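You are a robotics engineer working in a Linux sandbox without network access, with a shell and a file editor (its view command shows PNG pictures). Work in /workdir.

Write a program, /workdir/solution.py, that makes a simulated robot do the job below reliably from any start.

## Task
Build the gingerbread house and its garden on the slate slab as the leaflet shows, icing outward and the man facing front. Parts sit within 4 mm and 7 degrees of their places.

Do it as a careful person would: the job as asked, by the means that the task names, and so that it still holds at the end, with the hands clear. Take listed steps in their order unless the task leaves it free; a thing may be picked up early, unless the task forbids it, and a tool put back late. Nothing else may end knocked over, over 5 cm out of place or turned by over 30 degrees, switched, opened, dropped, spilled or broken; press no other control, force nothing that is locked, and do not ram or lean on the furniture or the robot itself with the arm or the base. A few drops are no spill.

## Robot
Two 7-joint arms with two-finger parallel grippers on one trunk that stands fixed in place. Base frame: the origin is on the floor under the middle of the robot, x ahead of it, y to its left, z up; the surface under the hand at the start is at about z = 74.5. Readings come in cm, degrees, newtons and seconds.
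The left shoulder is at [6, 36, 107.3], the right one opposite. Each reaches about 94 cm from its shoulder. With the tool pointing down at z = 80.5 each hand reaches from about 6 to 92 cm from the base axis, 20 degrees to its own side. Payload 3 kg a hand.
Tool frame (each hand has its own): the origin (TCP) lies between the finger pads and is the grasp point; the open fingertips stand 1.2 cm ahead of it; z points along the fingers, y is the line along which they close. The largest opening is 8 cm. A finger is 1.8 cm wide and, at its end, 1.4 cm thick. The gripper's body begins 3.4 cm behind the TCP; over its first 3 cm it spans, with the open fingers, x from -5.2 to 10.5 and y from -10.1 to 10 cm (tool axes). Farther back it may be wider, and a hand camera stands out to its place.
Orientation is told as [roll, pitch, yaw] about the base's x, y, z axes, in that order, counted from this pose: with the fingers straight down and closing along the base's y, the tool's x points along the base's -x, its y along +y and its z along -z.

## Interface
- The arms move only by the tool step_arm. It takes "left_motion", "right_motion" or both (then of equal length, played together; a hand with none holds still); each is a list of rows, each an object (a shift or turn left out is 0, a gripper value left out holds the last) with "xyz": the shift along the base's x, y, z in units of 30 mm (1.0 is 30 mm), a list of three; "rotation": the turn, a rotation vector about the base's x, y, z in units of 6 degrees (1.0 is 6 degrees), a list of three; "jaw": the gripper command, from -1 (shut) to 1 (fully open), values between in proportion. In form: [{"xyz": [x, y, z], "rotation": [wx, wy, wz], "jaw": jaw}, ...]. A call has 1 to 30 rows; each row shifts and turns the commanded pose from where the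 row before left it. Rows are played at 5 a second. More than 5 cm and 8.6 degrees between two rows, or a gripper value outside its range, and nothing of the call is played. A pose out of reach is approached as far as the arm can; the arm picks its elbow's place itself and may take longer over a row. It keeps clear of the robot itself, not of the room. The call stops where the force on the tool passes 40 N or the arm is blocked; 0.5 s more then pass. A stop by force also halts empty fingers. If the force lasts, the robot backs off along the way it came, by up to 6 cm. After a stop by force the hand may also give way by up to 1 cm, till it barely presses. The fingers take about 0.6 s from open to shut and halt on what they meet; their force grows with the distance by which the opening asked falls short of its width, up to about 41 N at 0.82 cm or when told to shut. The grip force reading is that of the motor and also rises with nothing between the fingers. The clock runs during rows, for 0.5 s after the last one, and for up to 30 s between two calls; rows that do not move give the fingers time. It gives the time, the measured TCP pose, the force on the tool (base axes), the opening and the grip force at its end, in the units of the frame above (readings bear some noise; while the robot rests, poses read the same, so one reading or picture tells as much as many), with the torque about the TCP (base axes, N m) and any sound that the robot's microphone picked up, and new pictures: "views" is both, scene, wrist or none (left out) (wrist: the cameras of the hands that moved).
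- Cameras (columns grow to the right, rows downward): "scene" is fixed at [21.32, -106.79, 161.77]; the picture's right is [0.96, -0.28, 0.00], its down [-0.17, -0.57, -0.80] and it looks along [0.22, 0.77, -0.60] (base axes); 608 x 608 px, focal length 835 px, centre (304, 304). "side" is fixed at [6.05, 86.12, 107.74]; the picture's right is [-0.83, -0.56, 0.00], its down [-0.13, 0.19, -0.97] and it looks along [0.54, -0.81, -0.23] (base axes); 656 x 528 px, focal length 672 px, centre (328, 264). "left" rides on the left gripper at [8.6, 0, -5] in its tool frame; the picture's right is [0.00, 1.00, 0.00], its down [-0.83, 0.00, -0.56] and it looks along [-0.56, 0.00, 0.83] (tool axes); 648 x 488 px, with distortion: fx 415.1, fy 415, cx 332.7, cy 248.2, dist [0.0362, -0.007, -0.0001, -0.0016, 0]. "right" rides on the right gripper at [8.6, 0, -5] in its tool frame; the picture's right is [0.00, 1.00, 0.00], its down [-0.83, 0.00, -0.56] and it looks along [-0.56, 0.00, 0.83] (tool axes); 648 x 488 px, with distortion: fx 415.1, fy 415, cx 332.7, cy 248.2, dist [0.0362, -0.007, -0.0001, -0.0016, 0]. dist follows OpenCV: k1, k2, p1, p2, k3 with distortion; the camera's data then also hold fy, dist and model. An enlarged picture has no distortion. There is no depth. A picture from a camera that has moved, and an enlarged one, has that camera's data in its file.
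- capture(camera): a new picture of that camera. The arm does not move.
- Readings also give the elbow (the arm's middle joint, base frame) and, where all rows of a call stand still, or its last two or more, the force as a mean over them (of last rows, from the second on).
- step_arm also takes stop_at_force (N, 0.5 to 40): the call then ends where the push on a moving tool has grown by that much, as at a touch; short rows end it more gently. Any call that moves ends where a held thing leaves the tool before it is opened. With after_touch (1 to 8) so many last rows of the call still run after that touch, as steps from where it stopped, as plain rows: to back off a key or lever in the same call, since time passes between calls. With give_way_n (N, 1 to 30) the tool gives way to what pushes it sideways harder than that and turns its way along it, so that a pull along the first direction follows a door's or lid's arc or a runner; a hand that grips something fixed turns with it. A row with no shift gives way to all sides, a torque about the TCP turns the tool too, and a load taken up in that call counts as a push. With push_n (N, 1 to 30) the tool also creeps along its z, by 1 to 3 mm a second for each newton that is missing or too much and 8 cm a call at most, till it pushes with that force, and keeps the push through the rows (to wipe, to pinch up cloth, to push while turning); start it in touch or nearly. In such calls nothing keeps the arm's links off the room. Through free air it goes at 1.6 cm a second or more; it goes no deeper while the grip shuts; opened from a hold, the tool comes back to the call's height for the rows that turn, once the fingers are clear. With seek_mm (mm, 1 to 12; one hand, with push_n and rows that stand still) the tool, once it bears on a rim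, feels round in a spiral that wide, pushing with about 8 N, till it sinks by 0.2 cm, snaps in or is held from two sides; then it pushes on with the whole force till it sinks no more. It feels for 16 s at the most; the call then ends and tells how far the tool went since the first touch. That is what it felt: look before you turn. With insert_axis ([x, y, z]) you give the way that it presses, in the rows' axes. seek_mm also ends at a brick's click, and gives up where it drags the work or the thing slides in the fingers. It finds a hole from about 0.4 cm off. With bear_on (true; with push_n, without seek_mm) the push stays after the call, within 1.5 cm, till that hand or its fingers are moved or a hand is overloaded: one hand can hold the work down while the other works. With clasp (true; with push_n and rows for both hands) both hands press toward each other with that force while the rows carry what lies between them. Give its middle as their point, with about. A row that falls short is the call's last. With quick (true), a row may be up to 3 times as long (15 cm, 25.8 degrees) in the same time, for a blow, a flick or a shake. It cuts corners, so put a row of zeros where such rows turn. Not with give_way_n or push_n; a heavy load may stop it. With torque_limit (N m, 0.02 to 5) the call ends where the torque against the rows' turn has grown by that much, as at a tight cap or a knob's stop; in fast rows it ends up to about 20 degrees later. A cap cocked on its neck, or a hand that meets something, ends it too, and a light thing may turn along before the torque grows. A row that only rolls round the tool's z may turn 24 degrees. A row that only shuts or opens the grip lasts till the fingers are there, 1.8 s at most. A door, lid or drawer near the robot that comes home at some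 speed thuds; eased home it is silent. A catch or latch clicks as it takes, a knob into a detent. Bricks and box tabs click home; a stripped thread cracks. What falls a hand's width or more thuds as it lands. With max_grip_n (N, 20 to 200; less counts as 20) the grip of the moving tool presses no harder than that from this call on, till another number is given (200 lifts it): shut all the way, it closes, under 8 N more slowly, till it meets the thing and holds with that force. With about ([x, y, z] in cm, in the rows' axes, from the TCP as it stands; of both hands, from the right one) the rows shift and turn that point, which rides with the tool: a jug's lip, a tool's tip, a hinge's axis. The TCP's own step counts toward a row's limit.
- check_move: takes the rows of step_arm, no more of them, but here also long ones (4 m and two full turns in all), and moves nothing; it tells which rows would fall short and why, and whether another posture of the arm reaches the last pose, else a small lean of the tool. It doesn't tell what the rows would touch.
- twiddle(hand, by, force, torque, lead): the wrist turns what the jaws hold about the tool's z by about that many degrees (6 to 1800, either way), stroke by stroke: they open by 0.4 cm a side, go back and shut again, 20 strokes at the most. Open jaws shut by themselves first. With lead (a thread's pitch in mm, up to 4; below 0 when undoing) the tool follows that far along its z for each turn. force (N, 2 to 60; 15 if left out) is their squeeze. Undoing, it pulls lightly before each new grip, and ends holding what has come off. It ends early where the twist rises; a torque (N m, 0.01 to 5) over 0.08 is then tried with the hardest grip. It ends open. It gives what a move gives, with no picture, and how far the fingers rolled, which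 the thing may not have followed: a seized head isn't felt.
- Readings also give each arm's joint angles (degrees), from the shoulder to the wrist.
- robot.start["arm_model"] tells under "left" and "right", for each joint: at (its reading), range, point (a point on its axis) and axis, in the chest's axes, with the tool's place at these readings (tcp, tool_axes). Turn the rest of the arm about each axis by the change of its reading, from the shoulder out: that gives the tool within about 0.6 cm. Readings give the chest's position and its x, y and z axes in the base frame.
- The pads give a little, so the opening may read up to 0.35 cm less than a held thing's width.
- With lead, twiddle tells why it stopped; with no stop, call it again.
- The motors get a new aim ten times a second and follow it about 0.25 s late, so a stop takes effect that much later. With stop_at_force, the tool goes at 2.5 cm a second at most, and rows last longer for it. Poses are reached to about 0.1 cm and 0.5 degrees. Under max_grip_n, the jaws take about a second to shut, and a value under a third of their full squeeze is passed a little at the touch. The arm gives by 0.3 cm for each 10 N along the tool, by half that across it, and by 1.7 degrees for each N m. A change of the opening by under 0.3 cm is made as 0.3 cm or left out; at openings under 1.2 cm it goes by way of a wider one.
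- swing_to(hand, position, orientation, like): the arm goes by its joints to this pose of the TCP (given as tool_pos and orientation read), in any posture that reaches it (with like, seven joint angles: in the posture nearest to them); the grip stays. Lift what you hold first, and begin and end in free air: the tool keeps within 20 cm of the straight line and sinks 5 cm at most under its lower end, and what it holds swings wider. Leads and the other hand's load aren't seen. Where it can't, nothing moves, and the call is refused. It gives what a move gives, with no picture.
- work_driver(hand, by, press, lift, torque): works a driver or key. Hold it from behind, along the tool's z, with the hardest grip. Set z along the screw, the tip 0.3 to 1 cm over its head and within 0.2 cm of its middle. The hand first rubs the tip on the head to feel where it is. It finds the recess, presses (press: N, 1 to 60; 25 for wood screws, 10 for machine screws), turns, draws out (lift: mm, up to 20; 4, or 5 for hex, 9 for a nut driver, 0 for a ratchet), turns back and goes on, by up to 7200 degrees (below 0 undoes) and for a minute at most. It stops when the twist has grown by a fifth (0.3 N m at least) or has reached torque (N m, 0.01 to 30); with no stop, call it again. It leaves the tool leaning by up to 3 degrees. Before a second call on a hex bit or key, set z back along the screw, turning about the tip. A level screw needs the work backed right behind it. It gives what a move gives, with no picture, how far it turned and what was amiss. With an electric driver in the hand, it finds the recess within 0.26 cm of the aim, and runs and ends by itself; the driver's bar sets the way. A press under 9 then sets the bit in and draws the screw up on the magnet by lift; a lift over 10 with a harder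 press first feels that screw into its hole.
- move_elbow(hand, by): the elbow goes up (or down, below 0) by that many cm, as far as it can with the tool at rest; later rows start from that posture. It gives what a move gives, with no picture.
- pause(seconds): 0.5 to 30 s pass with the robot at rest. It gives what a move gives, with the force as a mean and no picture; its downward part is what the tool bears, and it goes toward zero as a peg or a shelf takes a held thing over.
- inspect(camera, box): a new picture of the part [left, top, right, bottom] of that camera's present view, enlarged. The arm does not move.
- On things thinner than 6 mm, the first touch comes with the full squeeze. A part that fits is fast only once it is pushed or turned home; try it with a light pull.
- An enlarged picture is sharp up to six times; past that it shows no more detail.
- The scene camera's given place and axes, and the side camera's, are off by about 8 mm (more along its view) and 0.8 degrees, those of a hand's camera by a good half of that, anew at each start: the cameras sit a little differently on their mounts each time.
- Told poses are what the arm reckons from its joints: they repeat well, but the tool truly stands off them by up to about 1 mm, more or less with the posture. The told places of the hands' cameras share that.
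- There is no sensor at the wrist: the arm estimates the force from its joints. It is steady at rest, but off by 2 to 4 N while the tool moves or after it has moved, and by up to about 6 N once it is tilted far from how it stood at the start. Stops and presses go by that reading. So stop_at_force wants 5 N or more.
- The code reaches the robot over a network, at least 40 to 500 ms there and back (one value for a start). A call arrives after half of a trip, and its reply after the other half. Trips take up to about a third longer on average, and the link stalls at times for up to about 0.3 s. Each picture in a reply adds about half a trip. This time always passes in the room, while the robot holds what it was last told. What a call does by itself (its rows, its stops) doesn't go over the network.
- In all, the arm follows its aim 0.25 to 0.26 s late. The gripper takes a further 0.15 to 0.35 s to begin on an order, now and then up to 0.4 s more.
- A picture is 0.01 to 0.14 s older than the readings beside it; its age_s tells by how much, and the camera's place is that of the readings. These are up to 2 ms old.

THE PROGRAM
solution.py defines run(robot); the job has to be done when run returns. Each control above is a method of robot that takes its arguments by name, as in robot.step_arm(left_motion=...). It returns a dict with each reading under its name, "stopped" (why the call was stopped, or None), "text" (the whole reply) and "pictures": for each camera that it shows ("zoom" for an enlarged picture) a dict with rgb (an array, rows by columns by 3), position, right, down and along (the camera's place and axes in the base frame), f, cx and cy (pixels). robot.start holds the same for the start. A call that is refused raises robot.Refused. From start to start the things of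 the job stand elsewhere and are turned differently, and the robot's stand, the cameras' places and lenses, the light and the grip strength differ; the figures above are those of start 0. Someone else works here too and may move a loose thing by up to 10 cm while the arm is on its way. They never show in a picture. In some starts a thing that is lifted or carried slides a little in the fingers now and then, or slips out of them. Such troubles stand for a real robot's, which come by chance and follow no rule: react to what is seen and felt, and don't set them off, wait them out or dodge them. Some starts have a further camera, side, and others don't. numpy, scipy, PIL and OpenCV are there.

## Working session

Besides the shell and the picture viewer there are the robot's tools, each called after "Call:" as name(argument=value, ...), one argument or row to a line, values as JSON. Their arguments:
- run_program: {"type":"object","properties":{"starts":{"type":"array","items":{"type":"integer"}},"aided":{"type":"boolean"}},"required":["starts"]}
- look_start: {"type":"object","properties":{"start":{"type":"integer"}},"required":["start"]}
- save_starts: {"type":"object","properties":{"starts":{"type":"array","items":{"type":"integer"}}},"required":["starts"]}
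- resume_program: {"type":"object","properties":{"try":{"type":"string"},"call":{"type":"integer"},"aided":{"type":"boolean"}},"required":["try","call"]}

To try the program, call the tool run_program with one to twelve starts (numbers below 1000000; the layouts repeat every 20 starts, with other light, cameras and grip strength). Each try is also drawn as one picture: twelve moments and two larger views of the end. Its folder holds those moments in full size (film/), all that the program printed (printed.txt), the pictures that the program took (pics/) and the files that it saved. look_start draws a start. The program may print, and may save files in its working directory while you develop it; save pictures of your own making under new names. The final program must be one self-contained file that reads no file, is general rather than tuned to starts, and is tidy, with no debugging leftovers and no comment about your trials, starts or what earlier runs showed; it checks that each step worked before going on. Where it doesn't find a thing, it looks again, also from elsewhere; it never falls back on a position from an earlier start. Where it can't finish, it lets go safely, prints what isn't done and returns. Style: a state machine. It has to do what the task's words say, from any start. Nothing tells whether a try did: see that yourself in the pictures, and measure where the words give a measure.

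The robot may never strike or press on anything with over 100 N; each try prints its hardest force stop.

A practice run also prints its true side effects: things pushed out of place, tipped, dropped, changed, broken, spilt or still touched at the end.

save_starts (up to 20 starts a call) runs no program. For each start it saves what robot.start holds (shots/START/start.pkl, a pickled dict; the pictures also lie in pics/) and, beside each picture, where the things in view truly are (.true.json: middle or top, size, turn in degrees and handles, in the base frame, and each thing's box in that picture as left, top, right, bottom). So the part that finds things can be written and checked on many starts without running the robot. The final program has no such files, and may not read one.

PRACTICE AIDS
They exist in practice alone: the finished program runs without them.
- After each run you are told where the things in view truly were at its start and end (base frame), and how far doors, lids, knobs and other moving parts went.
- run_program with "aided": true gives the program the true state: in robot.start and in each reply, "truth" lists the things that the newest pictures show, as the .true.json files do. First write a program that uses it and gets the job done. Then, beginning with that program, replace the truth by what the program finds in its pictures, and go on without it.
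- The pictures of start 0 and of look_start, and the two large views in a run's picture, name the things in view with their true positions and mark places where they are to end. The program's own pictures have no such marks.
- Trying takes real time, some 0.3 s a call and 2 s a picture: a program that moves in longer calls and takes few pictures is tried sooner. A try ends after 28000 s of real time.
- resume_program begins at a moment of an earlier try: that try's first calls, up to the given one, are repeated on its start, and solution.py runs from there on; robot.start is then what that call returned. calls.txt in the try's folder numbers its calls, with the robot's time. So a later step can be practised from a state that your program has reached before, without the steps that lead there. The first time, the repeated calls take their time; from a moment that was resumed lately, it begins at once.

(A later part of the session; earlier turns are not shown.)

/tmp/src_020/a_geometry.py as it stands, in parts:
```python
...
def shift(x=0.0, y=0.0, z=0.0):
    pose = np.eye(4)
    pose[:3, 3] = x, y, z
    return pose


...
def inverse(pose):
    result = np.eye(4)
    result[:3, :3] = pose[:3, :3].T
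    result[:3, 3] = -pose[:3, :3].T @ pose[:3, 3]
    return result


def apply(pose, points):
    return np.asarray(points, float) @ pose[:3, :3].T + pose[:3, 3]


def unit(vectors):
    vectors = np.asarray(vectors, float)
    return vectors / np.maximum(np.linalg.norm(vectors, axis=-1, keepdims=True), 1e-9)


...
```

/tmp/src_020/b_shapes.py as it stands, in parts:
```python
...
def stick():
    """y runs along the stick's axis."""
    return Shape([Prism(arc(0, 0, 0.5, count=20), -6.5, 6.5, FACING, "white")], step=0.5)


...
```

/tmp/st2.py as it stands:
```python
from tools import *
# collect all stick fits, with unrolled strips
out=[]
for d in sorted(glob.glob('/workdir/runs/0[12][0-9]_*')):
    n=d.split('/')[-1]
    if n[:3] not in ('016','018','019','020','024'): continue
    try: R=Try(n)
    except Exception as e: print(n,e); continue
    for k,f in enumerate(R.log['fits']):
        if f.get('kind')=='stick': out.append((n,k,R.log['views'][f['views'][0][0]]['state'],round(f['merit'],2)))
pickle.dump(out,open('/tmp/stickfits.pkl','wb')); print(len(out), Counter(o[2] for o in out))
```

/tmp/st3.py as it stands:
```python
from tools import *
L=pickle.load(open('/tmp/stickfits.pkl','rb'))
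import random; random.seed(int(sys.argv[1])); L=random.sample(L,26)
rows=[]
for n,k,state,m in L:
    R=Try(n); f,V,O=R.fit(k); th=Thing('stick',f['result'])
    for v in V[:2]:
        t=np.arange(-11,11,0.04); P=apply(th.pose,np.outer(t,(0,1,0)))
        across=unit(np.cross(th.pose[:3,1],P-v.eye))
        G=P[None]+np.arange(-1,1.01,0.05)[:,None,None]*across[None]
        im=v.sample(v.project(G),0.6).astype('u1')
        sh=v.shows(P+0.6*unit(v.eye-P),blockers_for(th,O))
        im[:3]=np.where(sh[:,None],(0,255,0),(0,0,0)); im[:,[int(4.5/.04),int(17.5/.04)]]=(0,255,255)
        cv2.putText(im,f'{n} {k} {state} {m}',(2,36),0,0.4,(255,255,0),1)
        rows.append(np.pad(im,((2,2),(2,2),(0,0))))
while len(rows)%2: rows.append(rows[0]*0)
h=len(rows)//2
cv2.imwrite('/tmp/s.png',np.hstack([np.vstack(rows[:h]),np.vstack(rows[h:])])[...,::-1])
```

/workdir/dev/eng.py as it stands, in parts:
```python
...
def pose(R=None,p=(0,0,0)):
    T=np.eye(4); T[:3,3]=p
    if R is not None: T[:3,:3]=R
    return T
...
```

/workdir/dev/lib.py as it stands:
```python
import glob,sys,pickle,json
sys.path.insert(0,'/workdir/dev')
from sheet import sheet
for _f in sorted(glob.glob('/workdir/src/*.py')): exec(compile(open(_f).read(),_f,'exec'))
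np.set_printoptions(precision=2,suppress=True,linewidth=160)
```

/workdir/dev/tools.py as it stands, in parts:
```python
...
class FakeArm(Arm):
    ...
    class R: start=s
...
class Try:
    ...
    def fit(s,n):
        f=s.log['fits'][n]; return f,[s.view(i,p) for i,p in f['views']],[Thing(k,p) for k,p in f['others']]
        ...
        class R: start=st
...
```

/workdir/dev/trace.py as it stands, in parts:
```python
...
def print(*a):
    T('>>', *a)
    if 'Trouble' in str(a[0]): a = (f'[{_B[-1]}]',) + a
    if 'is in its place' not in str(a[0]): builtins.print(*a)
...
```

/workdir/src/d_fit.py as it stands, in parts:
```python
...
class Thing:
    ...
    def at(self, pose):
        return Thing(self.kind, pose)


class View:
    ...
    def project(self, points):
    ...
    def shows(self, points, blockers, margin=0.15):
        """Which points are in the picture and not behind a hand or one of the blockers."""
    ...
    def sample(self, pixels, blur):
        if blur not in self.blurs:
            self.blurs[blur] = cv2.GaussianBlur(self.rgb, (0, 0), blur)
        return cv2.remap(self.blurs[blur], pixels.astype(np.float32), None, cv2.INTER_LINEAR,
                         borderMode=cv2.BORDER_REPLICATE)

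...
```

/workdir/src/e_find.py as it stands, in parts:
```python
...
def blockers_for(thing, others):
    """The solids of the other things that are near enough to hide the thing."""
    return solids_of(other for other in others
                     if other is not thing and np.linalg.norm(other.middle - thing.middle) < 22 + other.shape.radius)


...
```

View /tmp/s.png

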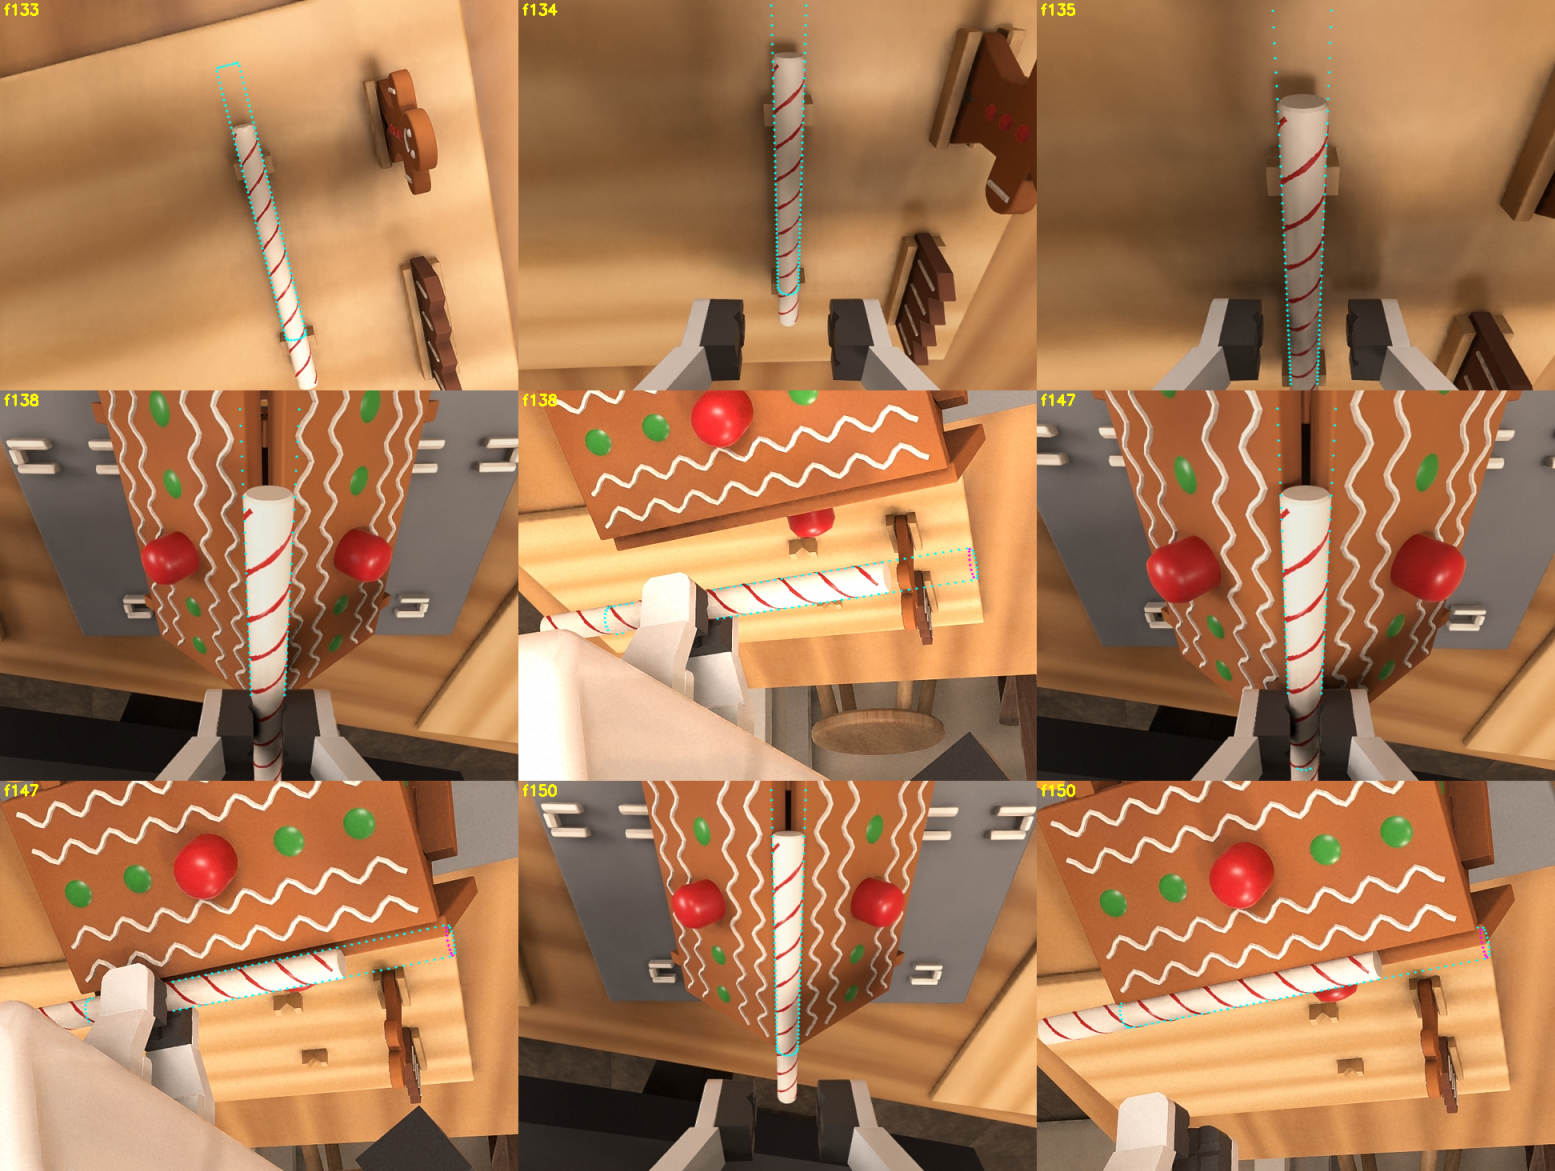

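```bash
cd /workdir; export PYTHONPATH=dev:/tmp:$PYTHONPATH; sed -i "s/if f.get('kind')=='stick':/if f.get('kind')=='stick' and f['views']:/" /tmp/st2.py; python3 /tmp/st2.py && python3 /tmp/st3.py 1
```

```text
394 Counter({'search': 107, 'locate': 45, 'reach': 35, 'grasp': 35, 'carry': 35, 'insert': 35, 'check': 35, 'review': 33, 'scan': 30, 'drag': 2, 'align': 2})
```

View /tmp/s.png

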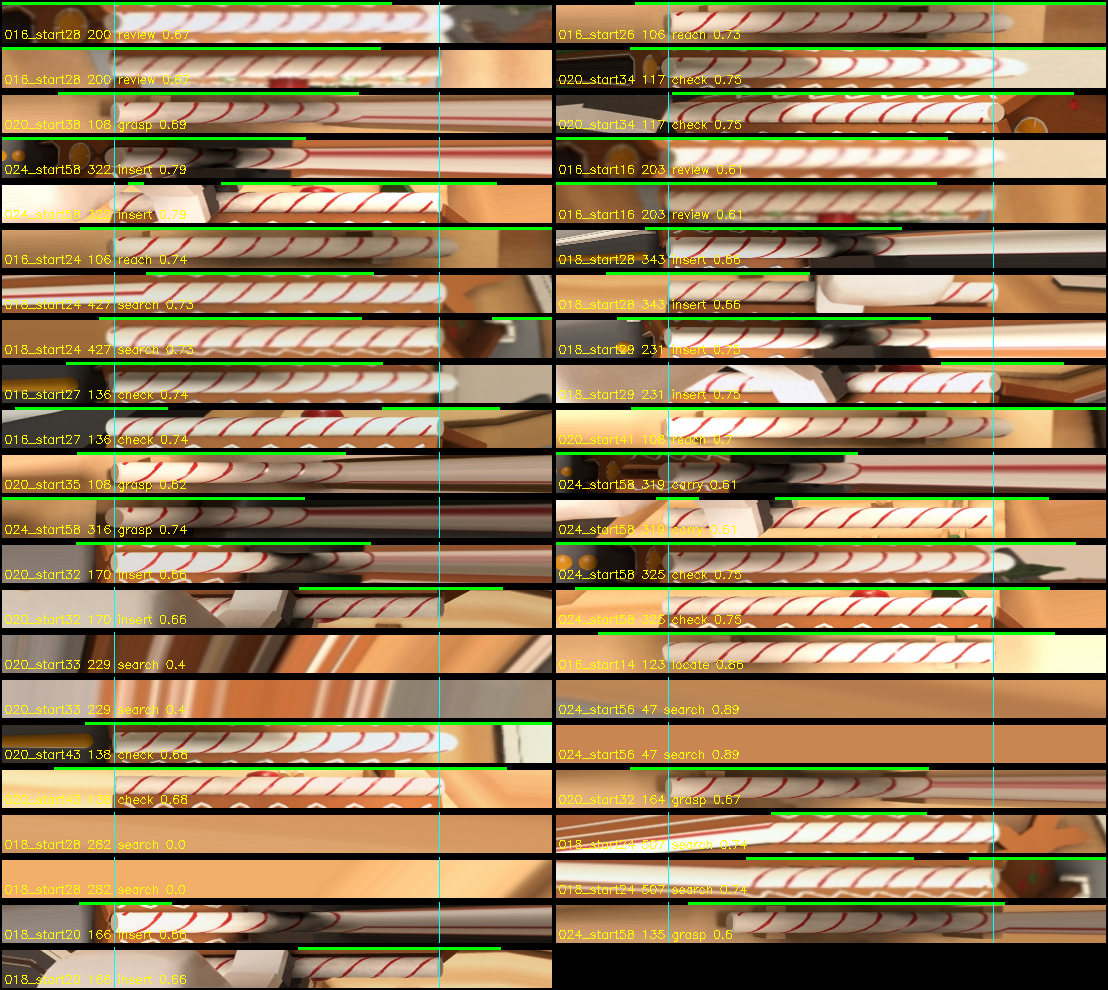

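```bash
cd /workdir; export PYTHONPATH=dev:/tmp:$PYTHONPATH; cat > /tmp/cen.py <<'E'
from tools import *
def ramp(values, none, full):
    return np.clip((values - none) / (full - none), 0, 1).astype(np.float32)
def centred(stick, views, blockers, dbg=None):
    ticks, slides = np.arange(-13, 13, 0.05), np.arange(-6, 6.01, 0.05)
    points, axis = apply(stick.pose, np.outer(ticks, (0, 1, 0))), stick.pose[:3, 1]
    scores = -np.abs(slides) * 2
    for view in views:
        sight = unit(view.eye - points)
        across = np.cross(axis, sight)
        sine = np.maximum(np.linalg.norm(across, axis=1), 0.01)
        shown = (sine > 0.35) & view.shows(points + 0.7 * sight / sine[:, None], blockers, 0.0)
        core = shown & (np.abs(ticks) < 4)
        if core.sum() < 20:
            continue
        lines = points + np.multiply.outer((0, -0.75, 0.75), unit(across))
        colours = np.log(cv2.morphologyEx(view.sample(view.project(lines), 0.6), cv2.MORPH_CLOSE, np.ones((1, 9))) + 6)
        off = colours - np.median(colours[0, core], axis=0)
        alike = ramp(np.linalg.norm(np.diff(off, axis=2), axis=2), 0.28, 0.14) * ramp(off[..., 2], -1.0, -0.7)
        votes = shown * (alike[0] * (2 - alike[1:].min(0)) - 1)
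        inside = np.abs(ticks - slides[:, None]) < 6.5 + 0.5 * np.abs(sight @ axis) / sine
        scores = scores + inside @ votes
        if dbg is not None: dbg.append((view,lines,votes))
    return stick.at(stick.pose @ shift(y=slides[scores.argmax()]))
if __name__=='__main__':
    L=pickle.load(open('/tmp/stickfits.pkl','rb')); rng=np.random.default_rng(0); res=[]; last=None
    for n,k,state,m in L:
        if m<0.3: continue
        if n!=last: R=Try(n); last=n
        f,V,O=R.fit(k); th=Thing('stick',f['result']); bl=blockers_for(th,O); e=[]
        for s in (0,-3.3,2.1,0.6):
            c=centred(th.at(th.pose@shift(y=s)),V,bl); e.append((inverse(th.pose)@c.pose)[1,3])
        res.append((n,k,state,m,e))
        if np.abs(e).max()>0.17: print(n,k,state,m,np.round(e,2))
    E=np.array([r[4] for r in res]); print(len(E),np.percentile(np.abs(E),[50,80,90,95],axis=0))
E
time python3 /tmp/cen.py
```

```text
016_start16 110 carry 0.56 [-0.  -0.8 -0.  -0. ]
016_start16 113 insert 0.68 [-0.  -1.6 -0.  -0. ]
016_start16 116 check 0.67 [-0. -2. -0. -0.]
016_start20 107 grasp 0.66 [0.25 0.25 0.3  0.3 ]
016_start20 110 carry 0.61 [ 1.75 -7.15  2.65  1.75]
016_start20 113 insert 0.64 [2.35 0.2  2.35 2.35]
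016_start23 110 carry 0.64 [-0.25 -5.25  6.7   6.6 ]
016_start23 113 insert 0.74 [ 6.   -0.25 -0.25  6.6 ]
016_start24 107 grasp 0.65 [-0.  -0.2 -0.  -0. ]
016_start25 133 carry 0.7 [-0.   -0.25  6.8   6.6 ]
016_start25 136 insert 0.78 [-0.  -3.3 -0.3  6.6]
016_start26 106 reach 0.73 [0.2 0.2 0.2 0.2]
016_start26 107 grasp 0.59 [-0.25 -0.25 -0.25 -0.25]
016_start27 126 reach 0.67 [0.2 0.2 0.2 0.2]
016_start27 127 grasp 0.54 [0.4 0.4 0.4 0.4]
016_start27 130 carry 0.67 [-0.   -0.    0.25 -0.  ]
016_start28 107 grasp 0.65 [0.2 0.2 0.2 0.2]
016_start30 128 carry 0.69 [ 0.25 -2.45  0.25  0.25]
016_start30 131 insert 0.74 [0.35 0.45 0.35 0.35]
016_start30 134 check 0.75 [0.15 0.15 0.2  0.2 ]
016_start31 107 grasp 0.65 [0.3  0.25 0.3  0.3 ]
016_start31 110 carry 0.67 [-0.05 -7.15 -0.05 -0.05]
016_start31 200 review 0.68 [-0.15 -0.25 -0.15 -0.15]
018_start16 278 review 0.63 [-0.1  -0.25 -0.05 -0.05]
018_start20 160 grasp 0.63 [-0.2 -0.2 -0.2 -0.2]
018_start20 163 carry 0.6 [ 2.45 -7.4   2.45  2.45]
018_start20 166 insert 0.66 [0.1  0.3  0.35 0.35]
018_start24 45 search 0.79 [-0.15 -0.2  -0.15 -0.15]
018_start24 264 grasp 0.63 [-0.   -0.2  -0.05  0.05]
018_start24 267 carry 0.67 [0.35 0.35 0.35 0.35]
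018_start24 347 search 0.75 [-0.  -2.5 -0.1 -0. ]
018_start24 667 search 0.73 [-0.85 -0.85 -0.1  -0.85]
018_start24 707 search 0.74 [-0.   -2.5  -0.15  0.1 ]
018_start26 45 search 0.81 [-0.   -0.25 -0.   -0.  ]
018_start26 179 search 0.76 [-0.  -3.3 -0.  -0. ]
018_start26 529 search 0.65 [-0.75 -1.65 -0.85 -0.85]
018_start28 69 search 0.74 [-0.   -0.35 -0.   -0.  ]
018_start28 95 search 0.73 [-0.  -3.3 -0.  -0. ]
018_start28 121 search 0.75 [-0.   -3.3   0.05  0.6 ]
018_start28 175 search 0.8 [-0.15 -0.2  -0.15 -0.15]
018_start28 203 search 0.67 [-0.   -1.05  2.1   0.6 ]
018_start28 417 search 0.49 [-0.  -2.7  0.5  0.5]
018_start28 427 locate 0.57 [-0.75 -3.15 -0.75 -0.75]
018_start28 441 search 0.62 [-0.  -3.6  2.1  0.6]
018_start28 538 search 0.37 [-0.  -3.3  1.2  0.6]
018_start28 568 search 0.55 [-0.  -3.3  2.1  0.6]
018_start28 646 search 0.34 [-0.  -3.3  2.1  0.6]
018_start29 47 search 0.38 [-0.  -3.3  2.1  0.6]
018_start29 225 grasp 0.58 [0.25 0.35 0.35 0.35]
018_start29 228 carry 0.71 [-0.    0.25 -0.   -0.  ]
018_start29 231 insert 0.75 [-0.05 -0.05 -0.45 -0.05]
020_start32 62 search 0.86 [0.3  0.3  0.35 0.35]
020_start32 90 search 0.61 [0.2 0.2 2.1 0.6]
020_start32 167 carry 0.58 [-0.   -0.1   2.5   3.45]
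020_start32 170 insert 0.66 [-0.   -7.25 -0.   -0.05]
020_start33 134 reach 0.68 [0.25 0.25 0.3  0.4 ]
020_start33 135 grasp 0.42 [0.3  0.05 0.8  0.6 ]
020_start33 169 search 0.65 [0.15 0.1  0.15 0.2 ]
020_start33 229 search 0.4 [0.1  0.1  0.35 0.35]
020_start34 108 grasp 0.55 [-0.  -0.   2.1 -0. ]
020_start34 111 carry 0.71 [ 0.05  0.05 -0.75  0.1 ]
020_start34 117 check 0.75 [ 0.05 -0.05  0.5   0.5 ]
020_start35 108 grasp 0.62 [-0.   0.3  0.3  0.3]
020_start35 111 carry 0.65 [-0.1 -0.7 -0.6 -0.1]
020_start35 114 insert 0.69 [ 0.95 -0.6   0.95  0.95]
020_start35 200 search 0.84 [-0.   -0.65  1.05  0.6 ]
020_start35 213 search 0.44 [-0.  -1.6  2.1  0.6]
020_start36 130 reach 0.7 [0.15 0.15 0.35 0.35]
020_start36 131 grasp 0.49 [0.8 0.8 0.8 0.8]
020_start36 283 review 0.66 [-0.2  -0.2  -0.15 -0.15]
020_start37 133 reach 0.72 [0.15 0.15 0.2  0.2 ]
020_start37 134 grasp 0.51 [-0.  -0.   2.1 -0. ]
020_start37 367 search 0.32 [-0.   -0.2   1.55  0.6 ]
020_start37 384 search 0.39 [-0.   -0.65  0.7   0.6 ]
020_start37 417 search 0.39 [ 4.15 -0.4   4.15  4.15]
020_start37 444 search 0.38 [0.25 1.45 0.3  1.65]
020_start37 474 search 0.41 [-0.  -3.3  1.5  0.6]
020_start37 489 search 0.49 [0.2  0.25 0.85 0.6 ]
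020_start39 108 grasp 0.55 [0.25 0.25 0.3  0.3 ]
020_start40 107 reach 0.68 [0.2 0.2 0.2 0.2]
020_start40 108 grasp 0.61 [-0.2  -0.2  -0.2   0.25]
020_start41 109 grasp 0.69 [-0.2  0.3 -0.2 -0.2]
020_start42 108 grasp 0.71 [-0.35 -3.3  -0.35 -0.35]
020_start43 128 reach 0.73 [-1.   -1.05 -0.3  -1.  ]
020_start43 129 grasp 0.73 [-1.45 -3.3  -1.45 -1.45]
020_start43 135 insert 0.69 [-0.   -0.25 -0.   -0.  ]
024_start52 119 search 0.62 [-0.05 -0.05  2.1   0.6 ]
024_start55 47 search 0.79 [0.2 0.2 0.2 0.2]
024_start55 241 search 0.7 [-0.4  -0.15 -0.4  -0.4 ]
024_start56 47 search 0.89 [-0.25 -0.3  -0.25 -0.25]
024_start56 135 grasp 0.51 [1.05 1.05 1.05 1.05]
024_start58 47 search 0.58 [3.5 2.7 3.5 3.5]
024_start58 133 locate 0.53 [2.7 2.7 2.7 2.7]
024_start58 134 reach 0.67 [2.45 1.55 2.45 2.45]
024_start58 135 grasp 0.6 [ 2.  -0.6  2.   2. ]
024_start58 138 carry 0.46 [2.85 2.7  2.8  2.85]
024_start58 141 align 0.46 [3.3  2.7  3.3  3.35]
024_start58 144 align 0.43 [ 3.45 -3.45  3.45  3.45]
024_start58 147 insert 0.51 [ 3.75 -3.3   3.6   3.75]
024_start58 150 check 0.55 [ 3.6 -3.3  3.6  3.6]
024_start58 185 search 0.46 [3.45 2.7  3.45 3.45]
024_start58 278 locate 0.33 [0.3  0.35 0.35 0.35]
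024_start58 315 reach 0.79 [-0.1  -0.25 -0.25 -0.25]
024_start58 316 grasp 0.74 [-0.   -0.45  0.05  0.05]
024_start58 325 check 0.75 [-0.   -0.    0.45 -0.  ]
335 [[0.   0.05 0.05 0.05]
 [0.15 0.25 0.25 0.21]
 [0.25 1.58 0.91 0.6 ]
 [1.02 3.3  2.1  2.1 ]]
real	0m35.402s
user	0m33.059s
sys	0m0.907s
```

```bash
cd /workdir; export PYTHONPATH=dev:/tmp:$PYTHONPATH; cat > /tmp/st4.py <<'E'
import importlib,sys
M=importlib.import_module(sys.argv[1]); globals().update(vars(M))
rows=[]
for a in sys.argv[2:]:
    n,k,*s=a.split(':'); R=Try(n); f,V,O=R.fit(int(k)); th=Thing('stick',f['result']@shift(y=float(s[0]) if s else 0)); dbg=[]
    centred(th,V,blockers_for(th,O),dbg)
    for v,lines,votes in dbg:
        P=lines[0] if lines.ndim==3 else lines; across=unit(np.cross(th.pose[:3,1],P-v.eye))
        G=P[None]+np.arange(-1,1.01,0.05)[:,None,None]*across[None]
        im=v.sample(v.project(G),0.6).astype('u1')
        im[:5]=np.stack([np.clip(-votes,0,1),np.clip(votes,0,1),0*votes],1)*255
        o=float(s[0]) if s else 0
        im[:,[int((6.5-o)/.05),int((19.5-o)/.05)]]=(0,255,255)
        cv2.putText(im,a,(2,36),0,0.35,(255,255,0),1)
        rows.append(np.pad(im,((2,2),(2,2),(0,0))))
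while len(rows)%2: rows.append(rows[0]*0)
h=len(rows)//2
cv2.imwrite('/tmp/s.png',cv2.resize(np.hstack([np.vstack(rows[:h]),np.vstack(rows[h:])])[...,::-1],None,fx=1.4,fy=1.4))
E
python3 /tmp/st4.py cen 016_start20:110 016_start20:113 016_start23:110 016_start23:113 018_start20:163 018_start24:667 018_start26:529 018_start28:427 020_start35:114 020_start36:131 020_start43:128 020_start43:129 024_start56:135 024_start58:150 024_start58:244 020_start37:417
```

```text
(no output)
```

View /tmp/s.png

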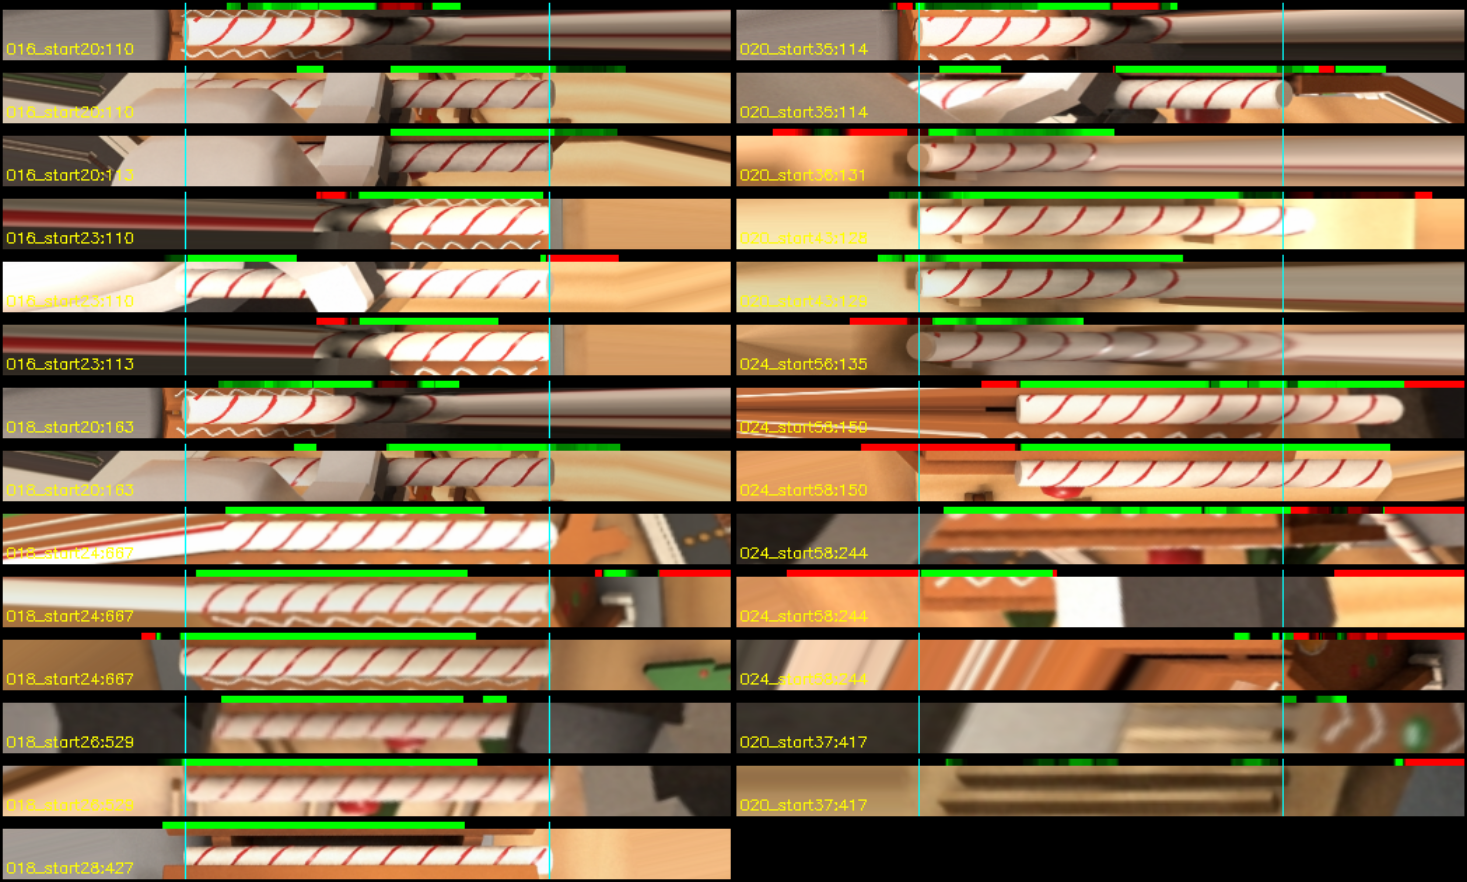

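```bash
cd /workdir; export PYTHONPATH=dev:/tmp:$PYTHONPATH; cat > /tmp/cen2.py <<'E'
from tools import *
TICKS=np.arange(-13,13,0.05)
def stripe_votes(stick, views, blockers, dbg=None):
    points, axis = apply(stick.pose, np.outer(TICKS, (0, 1, 0))), stick.pose[:3, 1]
    votes = np.zeros(len(TICKS))
    for view in views:
        sight = unit(view.eye - points)
        sine = np.linalg.norm(np.cross(axis, sight), axis=1, keepdims=True) + 0.01
        front = points + 0.5 * unit(sight - np.outer(sight @ axis, axis))
        pixels = view.project(front)
        shown = view.shows(front + 0.3 * sight, blockers, 0.0) & (np.linalg.norm(np.gradient(pixels, axis=0), axis=1) > 0.25)
        colours = np.log(view.sample(pixels[None], 0.6) + 6)
        redness = colours[..., 0] - colours[..., 1] - view.cast[0].astype(np.float32)
        ground = cv2.morphologyEx(redness, cv2.MORPH_OPEN, np.ones((1, 15)))
        stripes = (redness - ground > 0.12) & (ground < 0.2) & shown
        near = cv2.dilate(stripes.astype(np.uint8), np.ones((1, 31)))[0]
        sure = cv2.erode(shown[None].astype(np.uint8), np.ones((1, 31)))[0]
        v = np.where(near, 1.0, -1.0 * sure)
        votes += v
        if dbg is not None: dbg.append((view,points,v))
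    return votes
def centred(stick, views, blockers, dbg=None):
    votes=stripe_votes(stick, views, blockers, dbg); slides=np.arange(-6, 6.01, 0.1)
    scores=(np.abs(TICKS - slides[:, None]) < 6.5) @ votes*0.05 - 0.1*np.abs(slides)
    centred.gain=scores.max()-scores[60]; centred.score=scores.max(); centred.tot=np.abs(votes)[np.abs(TICKS-slides[scores.argmax()])<6.5].sum()*.05
    return stick.at(stick.pose @ shift(y=slides[scores.argmax()]))
if __name__=='__main__':
    L=pickle.load(open('/tmp/stickfits.pkl','rb')); rng=np.random.default_rng(0); res=[]; last=None
    for n,k,state,m in L:
        if m<0.25: continue
        if n!=last: R=Try(n); last=n
        f,V,O=R.fit(k); th=Thing('stick',f['result']); bl=blockers_for(th,O); e=[]
        for s in (-3.3,2.1,0):
            c=centred(th.at(th.pose@shift(y=s)),V,bl); e.append((inverse(th.pose)@c.pose)[1,3])
        res.append((n,k,state,m,e))
        if np.abs(e).max()>0.9 or centred.score<0.6*centred.tot: print(n,k,state,m,np.round(e,2),f'gain {centred.gain:.1f} score {centred.score:.1f}/{centred.tot:.1f}')
    E=np.array([r[4] for r in res]); print(len(E),np.percentile(np.abs(E),[50,80,90,95],axis=0))
E
time python3 /tmp/cen2.py;  python3 /tmp/st4.py cen2 016_start20:110 016_start20:113 016_start23:110 016_start23:113 018_start20:163 018_start24:667 018_start26:529 018_start28:427 020_start35:114 020_start36:131 020_start43:128 020_start43:129 024_start56:135 024_start58:150 024_start58:244 020_start37:417 016_start28:200
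```

```text
016_start14 106 search 0.7 [-0.1 -0.  -0. ] gain 0.0 score 10.6/26.5
016_start14 131 insert 0.65 [-3. -3. -3.] gain 1.3 score 16.9/17.2
016_start14 218 review 0.71 [-1.1 -0.3 -0.3] gain 0.5 score 37.9/37.9
016_start16 113 insert 0.68 [-2.2 -2.1 -2.1] gain 1.9 score 19.1/19.4
016_start16 116 check 0.67 [-1.7 -1.1 -1.1] gain 2.1 score 24.1/24.2
016_start20 113 insert 0.64 [-1.3  0.1 -0. ] gain 0.0 score 7.6/7.7
016_start20 116 check 0.72 [0.9 1.  0.9] gain 1.6 score 23.6/23.7
016_start24 110 carry 0.72 [-2.9 -1.5 -1.5] gain 0.2 score 11.4/11.6
016_start24 113 insert 0.81 [-1.4  0.6 -0. ] gain 0.0 score 12.6/12.6
016_start25 139 check 0.77 [-1.1 -0.9 -0.9] gain 0.8 score 15.0/15.1
016_start26 110 carry 0.59 [-3.3 -2.3 -2.3] gain 0.6 score 14.9/15.1
016_start26 113 insert 0.71 [-3.3 -0.1 -0.1] gain 0.1 score 14.4/14.4
016_start26 116 check 0.73 [-1.  -0.1 -0.1] gain 0.2 score 22.4/22.5
016_start27 95 search 0.59 [-0.4  0.1 -0. ] gain 0.0 score -1.4/13.1
016_start27 130 carry 0.67 [-3.  -2.9 -2.9] gain 1.6 score 14.3/14.6
016_start27 133 insert 0.75 [-1.6  0.7 -0. ] gain 0.0 score 12.4/12.4
016_start28 113 insert 0.65 [-1.1 -0.1 -0.1] gain 0.2 score 14.6/14.6
016_start28 116 check 0.75 [-1.  -0.2 -0.2] gain 0.3 score 22.3/22.4
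016_start29 122 check 0.73 [-1.  -0.2 -0.2] gain 0.4 score 22.5/22.5
016_start30 128 carry 0.69 [1.8 2.1 1.8] gain 0.3 score 10.1/10.2
016_start30 131 insert 0.74 [-0.5  1.3 -0. ] gain 0.0 score 11.0/11.0
016_start31 113 insert 0.7 [-1.4  0.2 -0. ] gain 0.0 score 7.5/7.5
018_start16 69 search 0.65 [0.1 0.1 0.1] gain 0.1 score -10.6/10.6
018_start16 185 carry 0.54 [1.5 1.5 1.5] gain 1.4 score 19.4/19.6
018_start16 191 check 0.75 [0.2 1.7 0.2] gain 0.4 score 22.4/22.4
018_start20 166 insert 0.66 [-1.6  0.1 -0. ] gain 0.0 score 7.5/7.6
018_start20 169 check 0.72 [-0.2  1.  -0. ] gain 0.0 score 21.5/21.5
018_start24 45 search 0.79 [-3.3  2.1 -0. ] gain 0.0 score -0.0/0.0
018_start24 267 carry 0.67 [-1.6 -0.1 -0.1] gain 0.1 score 18.8/18.9
018_start24 270 insert 0.72 [-1.3 -0.1 -0.1] gain 0.1 score 17.4/17.4
018_start24 273 check 0.75 [-1.5 -1.4 -1.4] gain 2.6 score 24.8/25.0
018_start24 627 search 0.72 [-1.8 -1.8 -1.8] gain 1.6 score 25.0/25.2
018_start24 789 search 0.73 [-1.6 -0.2 -0.2] gain 0.3 score 24.0/24.1
018_start26 45 search 0.81 [-3.3  2.1 -0. ] gain 0.0 score -0.0/0.0
018_start26 348 search 0.83 [-3.3  2.1 -0. ] gain 0.0 score -0.0/0.0
018_start26 459 insert 0.63 [-0.1  1.6 -0. ] gain 0.0 score 7.6/7.7
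018_start26 462 check 0.75 [-1.  -0.1 -0.1] gain 0.2 score 22.3/22.3
018_start26 529 search 0.65 [-1.2 -1.2 -1.2] gain 1.0 score 21.0/21.2
018_start28 45 search 0.81 [-3.3  2.1 -0. ] gain 0.0 score -0.0/0.0
018_start28 69 search 0.74 [1.8 1.8 1.8] gain 1.6 score 3.6/12.4
018_start28 95 search 0.73 [-0.4  1.6 -0.2] gain 0.1 score 6.0/8.3
018_start28 121 search 0.75 [-0.3 -0.2 -0.2] gain 0.3 score 0.6/8.2
018_start28 175 search 0.8 [-3.3  0.3 -0. ] gain 0.0 score -0.0/0.0
018_start28 203 search 0.67 [-3.3  2.1 -0. ] gain 0.0 score -0.0/0.0
018_start28 259 search 0.79 [-3.3  2.1 -0. ] gain 0.0 score -0.0/0.0
018_start28 336 reach 0.77 [-1.  -0.3 -0.3] gain 0.6 score 13.0/13.0
018_start28 343 insert 0.66 [-1.2 -0.2 -0.2] gain 0.3 score 14.6/14.7
018_start28 417 search 0.49 [-1.8  0.2 -0. ] gain 0.0 score 20.4/20.5
018_start28 428 drag 0.46 [-9.3  8.1  6. ] gain 4.8 score -3.8/3.2
018_start28 441 search 0.62 [2.7 8.1 6. ] gain 5.4 score -2.9/2.4
018_start28 538 search 0.37 [2.7 7.  6. ] gain 8.8 score -2.7/2.1
018_start28 568 search 0.55 [-8.6  6.9 -6. ] gain 1.7 score -3.7/3.1
018_start28 646 search 0.34 [2.7 5.5 5.5] gain 4.9 score -0.5/0.0
018_start29 47 search 0.38 [-3.3  2.1 -0. ] gain 0.0 score -0.0/0.0
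018_start29 228 carry 0.71 [-2.9 -1.9 -1.9] gain 0.6 score 11.8/12.0
018_start29 231 insert 0.75 [-2.8 -1.8 -1.8] gain 0.8 score 11.8/12.0
018_start29 234 check 0.76 [-3.2 -3.2 -3.2] gain 1.9 score 12.1/12.4
020_start32 62 search 0.86 [-3.3  2.1 -0. ] gain 0.0 score -0.0/0.0
020_start32 90 search 0.61 [-3.3  2.1 -0. ] gain 0.0 score -0.0/0.0
020_start32 167 carry 0.58 [-1.7  0.2 -0. ] gain 0.0 score 17.1/17.1
020_start32 170 insert 0.66 [-1.6  0.1 -0. ] gain 0.0 score 17.0/17.0
020_start33 135 grasp 0.42 [0.4 0.5 0.4] gain 0.4 score 2.7/6.1
020_start34 114 insert 0.74 [-1.9 -0.5 -0.5] gain 0.8 score 20.6/21.5
020_start35 111 carry 0.65 [-1.7 -0.9 -0.9] gain 0.8 score 18.9/19.0
020_start35 114 insert 0.69 [-1.6  0.8 -0. ] gain 0.0 score 17.3/17.4
020_start35 117 check 0.75 [-0.9  0.1 -0. ] gain 0.0 score 26.0/26.0
020_start35 176 search 0.85 [-2.  -1.9 -1.9] gain 1.7 score 10.8/11.1
020_start35 188 search 0.84 [-2.  -1.9 -1.9] gain 1.7 score 10.8/11.1
020_start35 200 search 0.84 [-2.  -1.9 -1.9] gain 0.9 score 10.8/11.1
020_start35 213 search 0.44 [-0.8  2.1 -0. ] gain 0.0 score 9.5/9.5
020_start36 137 insert 0.61 [-2.1  0.4  0.3] gain 0.3 score 16.4/16.4
020_start37 99 search 0.52 [-0. -0. -0.] gain 0.0 score 6.2/18.8
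020_start37 134 grasp 0.51 [0.3 0.4 0.3] gain 0.3 score 5.6/9.9
020_start37 367 search 0.32 [-9.3 -3.9 -6. ] gain 4.6 score -8.4/7.8
020_start37 384 search 0.39 [-3.3  8.1 -0. ] gain 0.0 score -52.0/52.0
020_start37 417 search 0.39 [-9.3 -3.9 -6. ] gain 8.3 score -6.8/6.2
020_start37 444 search 0.38 [-9.3 -3.9 -6. ] gain 12.2 score -20.2/19.6
020_start37 474 search 0.41 [-9.3 -3.9 -6. ] gain 7.6 score -6.6/6.0
020_start37 489 search 0.49 [-3.3  8.1 -0. ] gain 0.0 score -52.0/52.0
020_start38 114 insert 0.78 [-2.9  0.6  0.4] gain 0.1 score 18.3/18.3
020_start41 107 locate 0.76 [-1.  -0.6 -0.6] gain 1.0 score 12.9/13.0
020_start42 111 carry 0.63 [-1.1 -1.1 -1.1] gain 1.0 score 19.2/19.3
020_start43 128 reach 0.73 [-1.1 -0.  -0. ] gain 0.0 score 13.0/13.0
020_start43 129 grasp 0.73 [-3.3 -1.3 -1.3] gain 1.2 score 10.2/10.3
024_start52 68 search 0.89 [-3.3  2.1 -0. ] gain 0.0 score -0.0/0.0
024_start52 177 carry 0.65 [-1.7  0.3 -0. ] gain 0.0 score 17.0/17.1
024_start52 180 insert 0.69 [-1.6  0.2 -0. ] gain 0.0 score 17.1/17.2
024_start52 218 search 0.69 [2.3 8.1 6. ] gain 5.6 score -6.2/6.0
024_start52 277 search 0.68 [2.3 8.1 6. ] gain 5.8 score 0.1/8.0
024_start55 47 search 0.79 [-3.3  2.1 -0. ] gain 0.0 score -0.0/0.0
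024_start55 179 search 0.57 [0.1 1.  0.1] gain 0.1 score 9.8/15.6
024_start56 47 search 0.89 [-3.3  2.1 -0. ] gain 0.0 score -0.0/0.0
024_start56 135 grasp 0.51 [0.4 0.4 0.4] gain 0.4 score 6.4/11.3
024_start56 141 insert 0.66 [0.4 1.1 0.4] gain 0.7 score 18.4/18.4
024_start58 47 search 0.58 [-3.3  2.1 -0. ] gain 0.0 score -0.0/0.0
024_start58 133 locate 0.53 [2.7 3.  3. ] gain 5.1 score 12.0/12.4
024_start58 134 reach 0.67 [2.2 2.2 2.2] gain 2.4 score 11.5/13.0
024_start58 135 grasp 0.6 [2.7 2.8 2.8] gain 1.0 score 9.4/9.8
024_start58 138 carry 0.46 [2.4 2.4 2.4] gain 4.2 score 18.5/18.8
024_start58 141 align 0.46 [2.7 2.7 2.7] gain 4.8 score 18.5/18.8
024_start58 144 align 0.43 [2.7 3.  3. ] gain 5.7 score 18.5/18.8
024_start58 147 insert 0.51 [2.7 3.2 3.2] gain 5.0 score 17.1/17.4
024_start58 150 check 0.55 [2.7 3.4 3.4] gain 9.6 score 24.4/24.7
024_start58 185 search 0.46 [2.7 3.3 3.3] gain 12.4 score 24.5/24.9
024_start58 244 search 0.31 [-9.3 -2.8 -6. ] gain 4.3 score -13.5/12.9
024_start58 267 review 0.37 [-9.3  8.1 -6. ] gain 10.4 score -41.6/41.0
024_start58 276 locate 0.31 [-9.3  8.1  6. ] gain 6.4 score -6.6/10.2
024_start58 278 locate 0.33 [-9.3  8.1  6. ] gain 6.6 score -6.4/9.5
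024_start58 280 locate 0.33 [-9.3  8.1 -6. ] gain 3.5 score -9.5/8.9
024_start58 286 search 0.35 [-9.3  6.7 -6. ] gain 4.8 score -47.2/46.6
024_start58 295 locate 0.3 [-9.3  8.1  6. ] gain 2.2 score -10.8/10.2
024_start58 297 locate 0.29 [-9.3  8.1 -6. ] gain 3.9 score -9.1/8.5
024_start58 299 locate 0.38 [-9.3  8.1 -6. ] gain 4.1 score -8.9/8.3
024_start58 316 grasp 0.74 [-1.9 -1.8 -1.8] gain 1.5 score 8.0/9.2
336 [[0.4  0.4  0.1 ]
 [1.7  1.2  0.5 ]
 [3.25 2.25 2.  ]
 [3.3  4.3  6.  ]]
real	0m26.266s
user	0m25.906s
sys	0m0.524s
```

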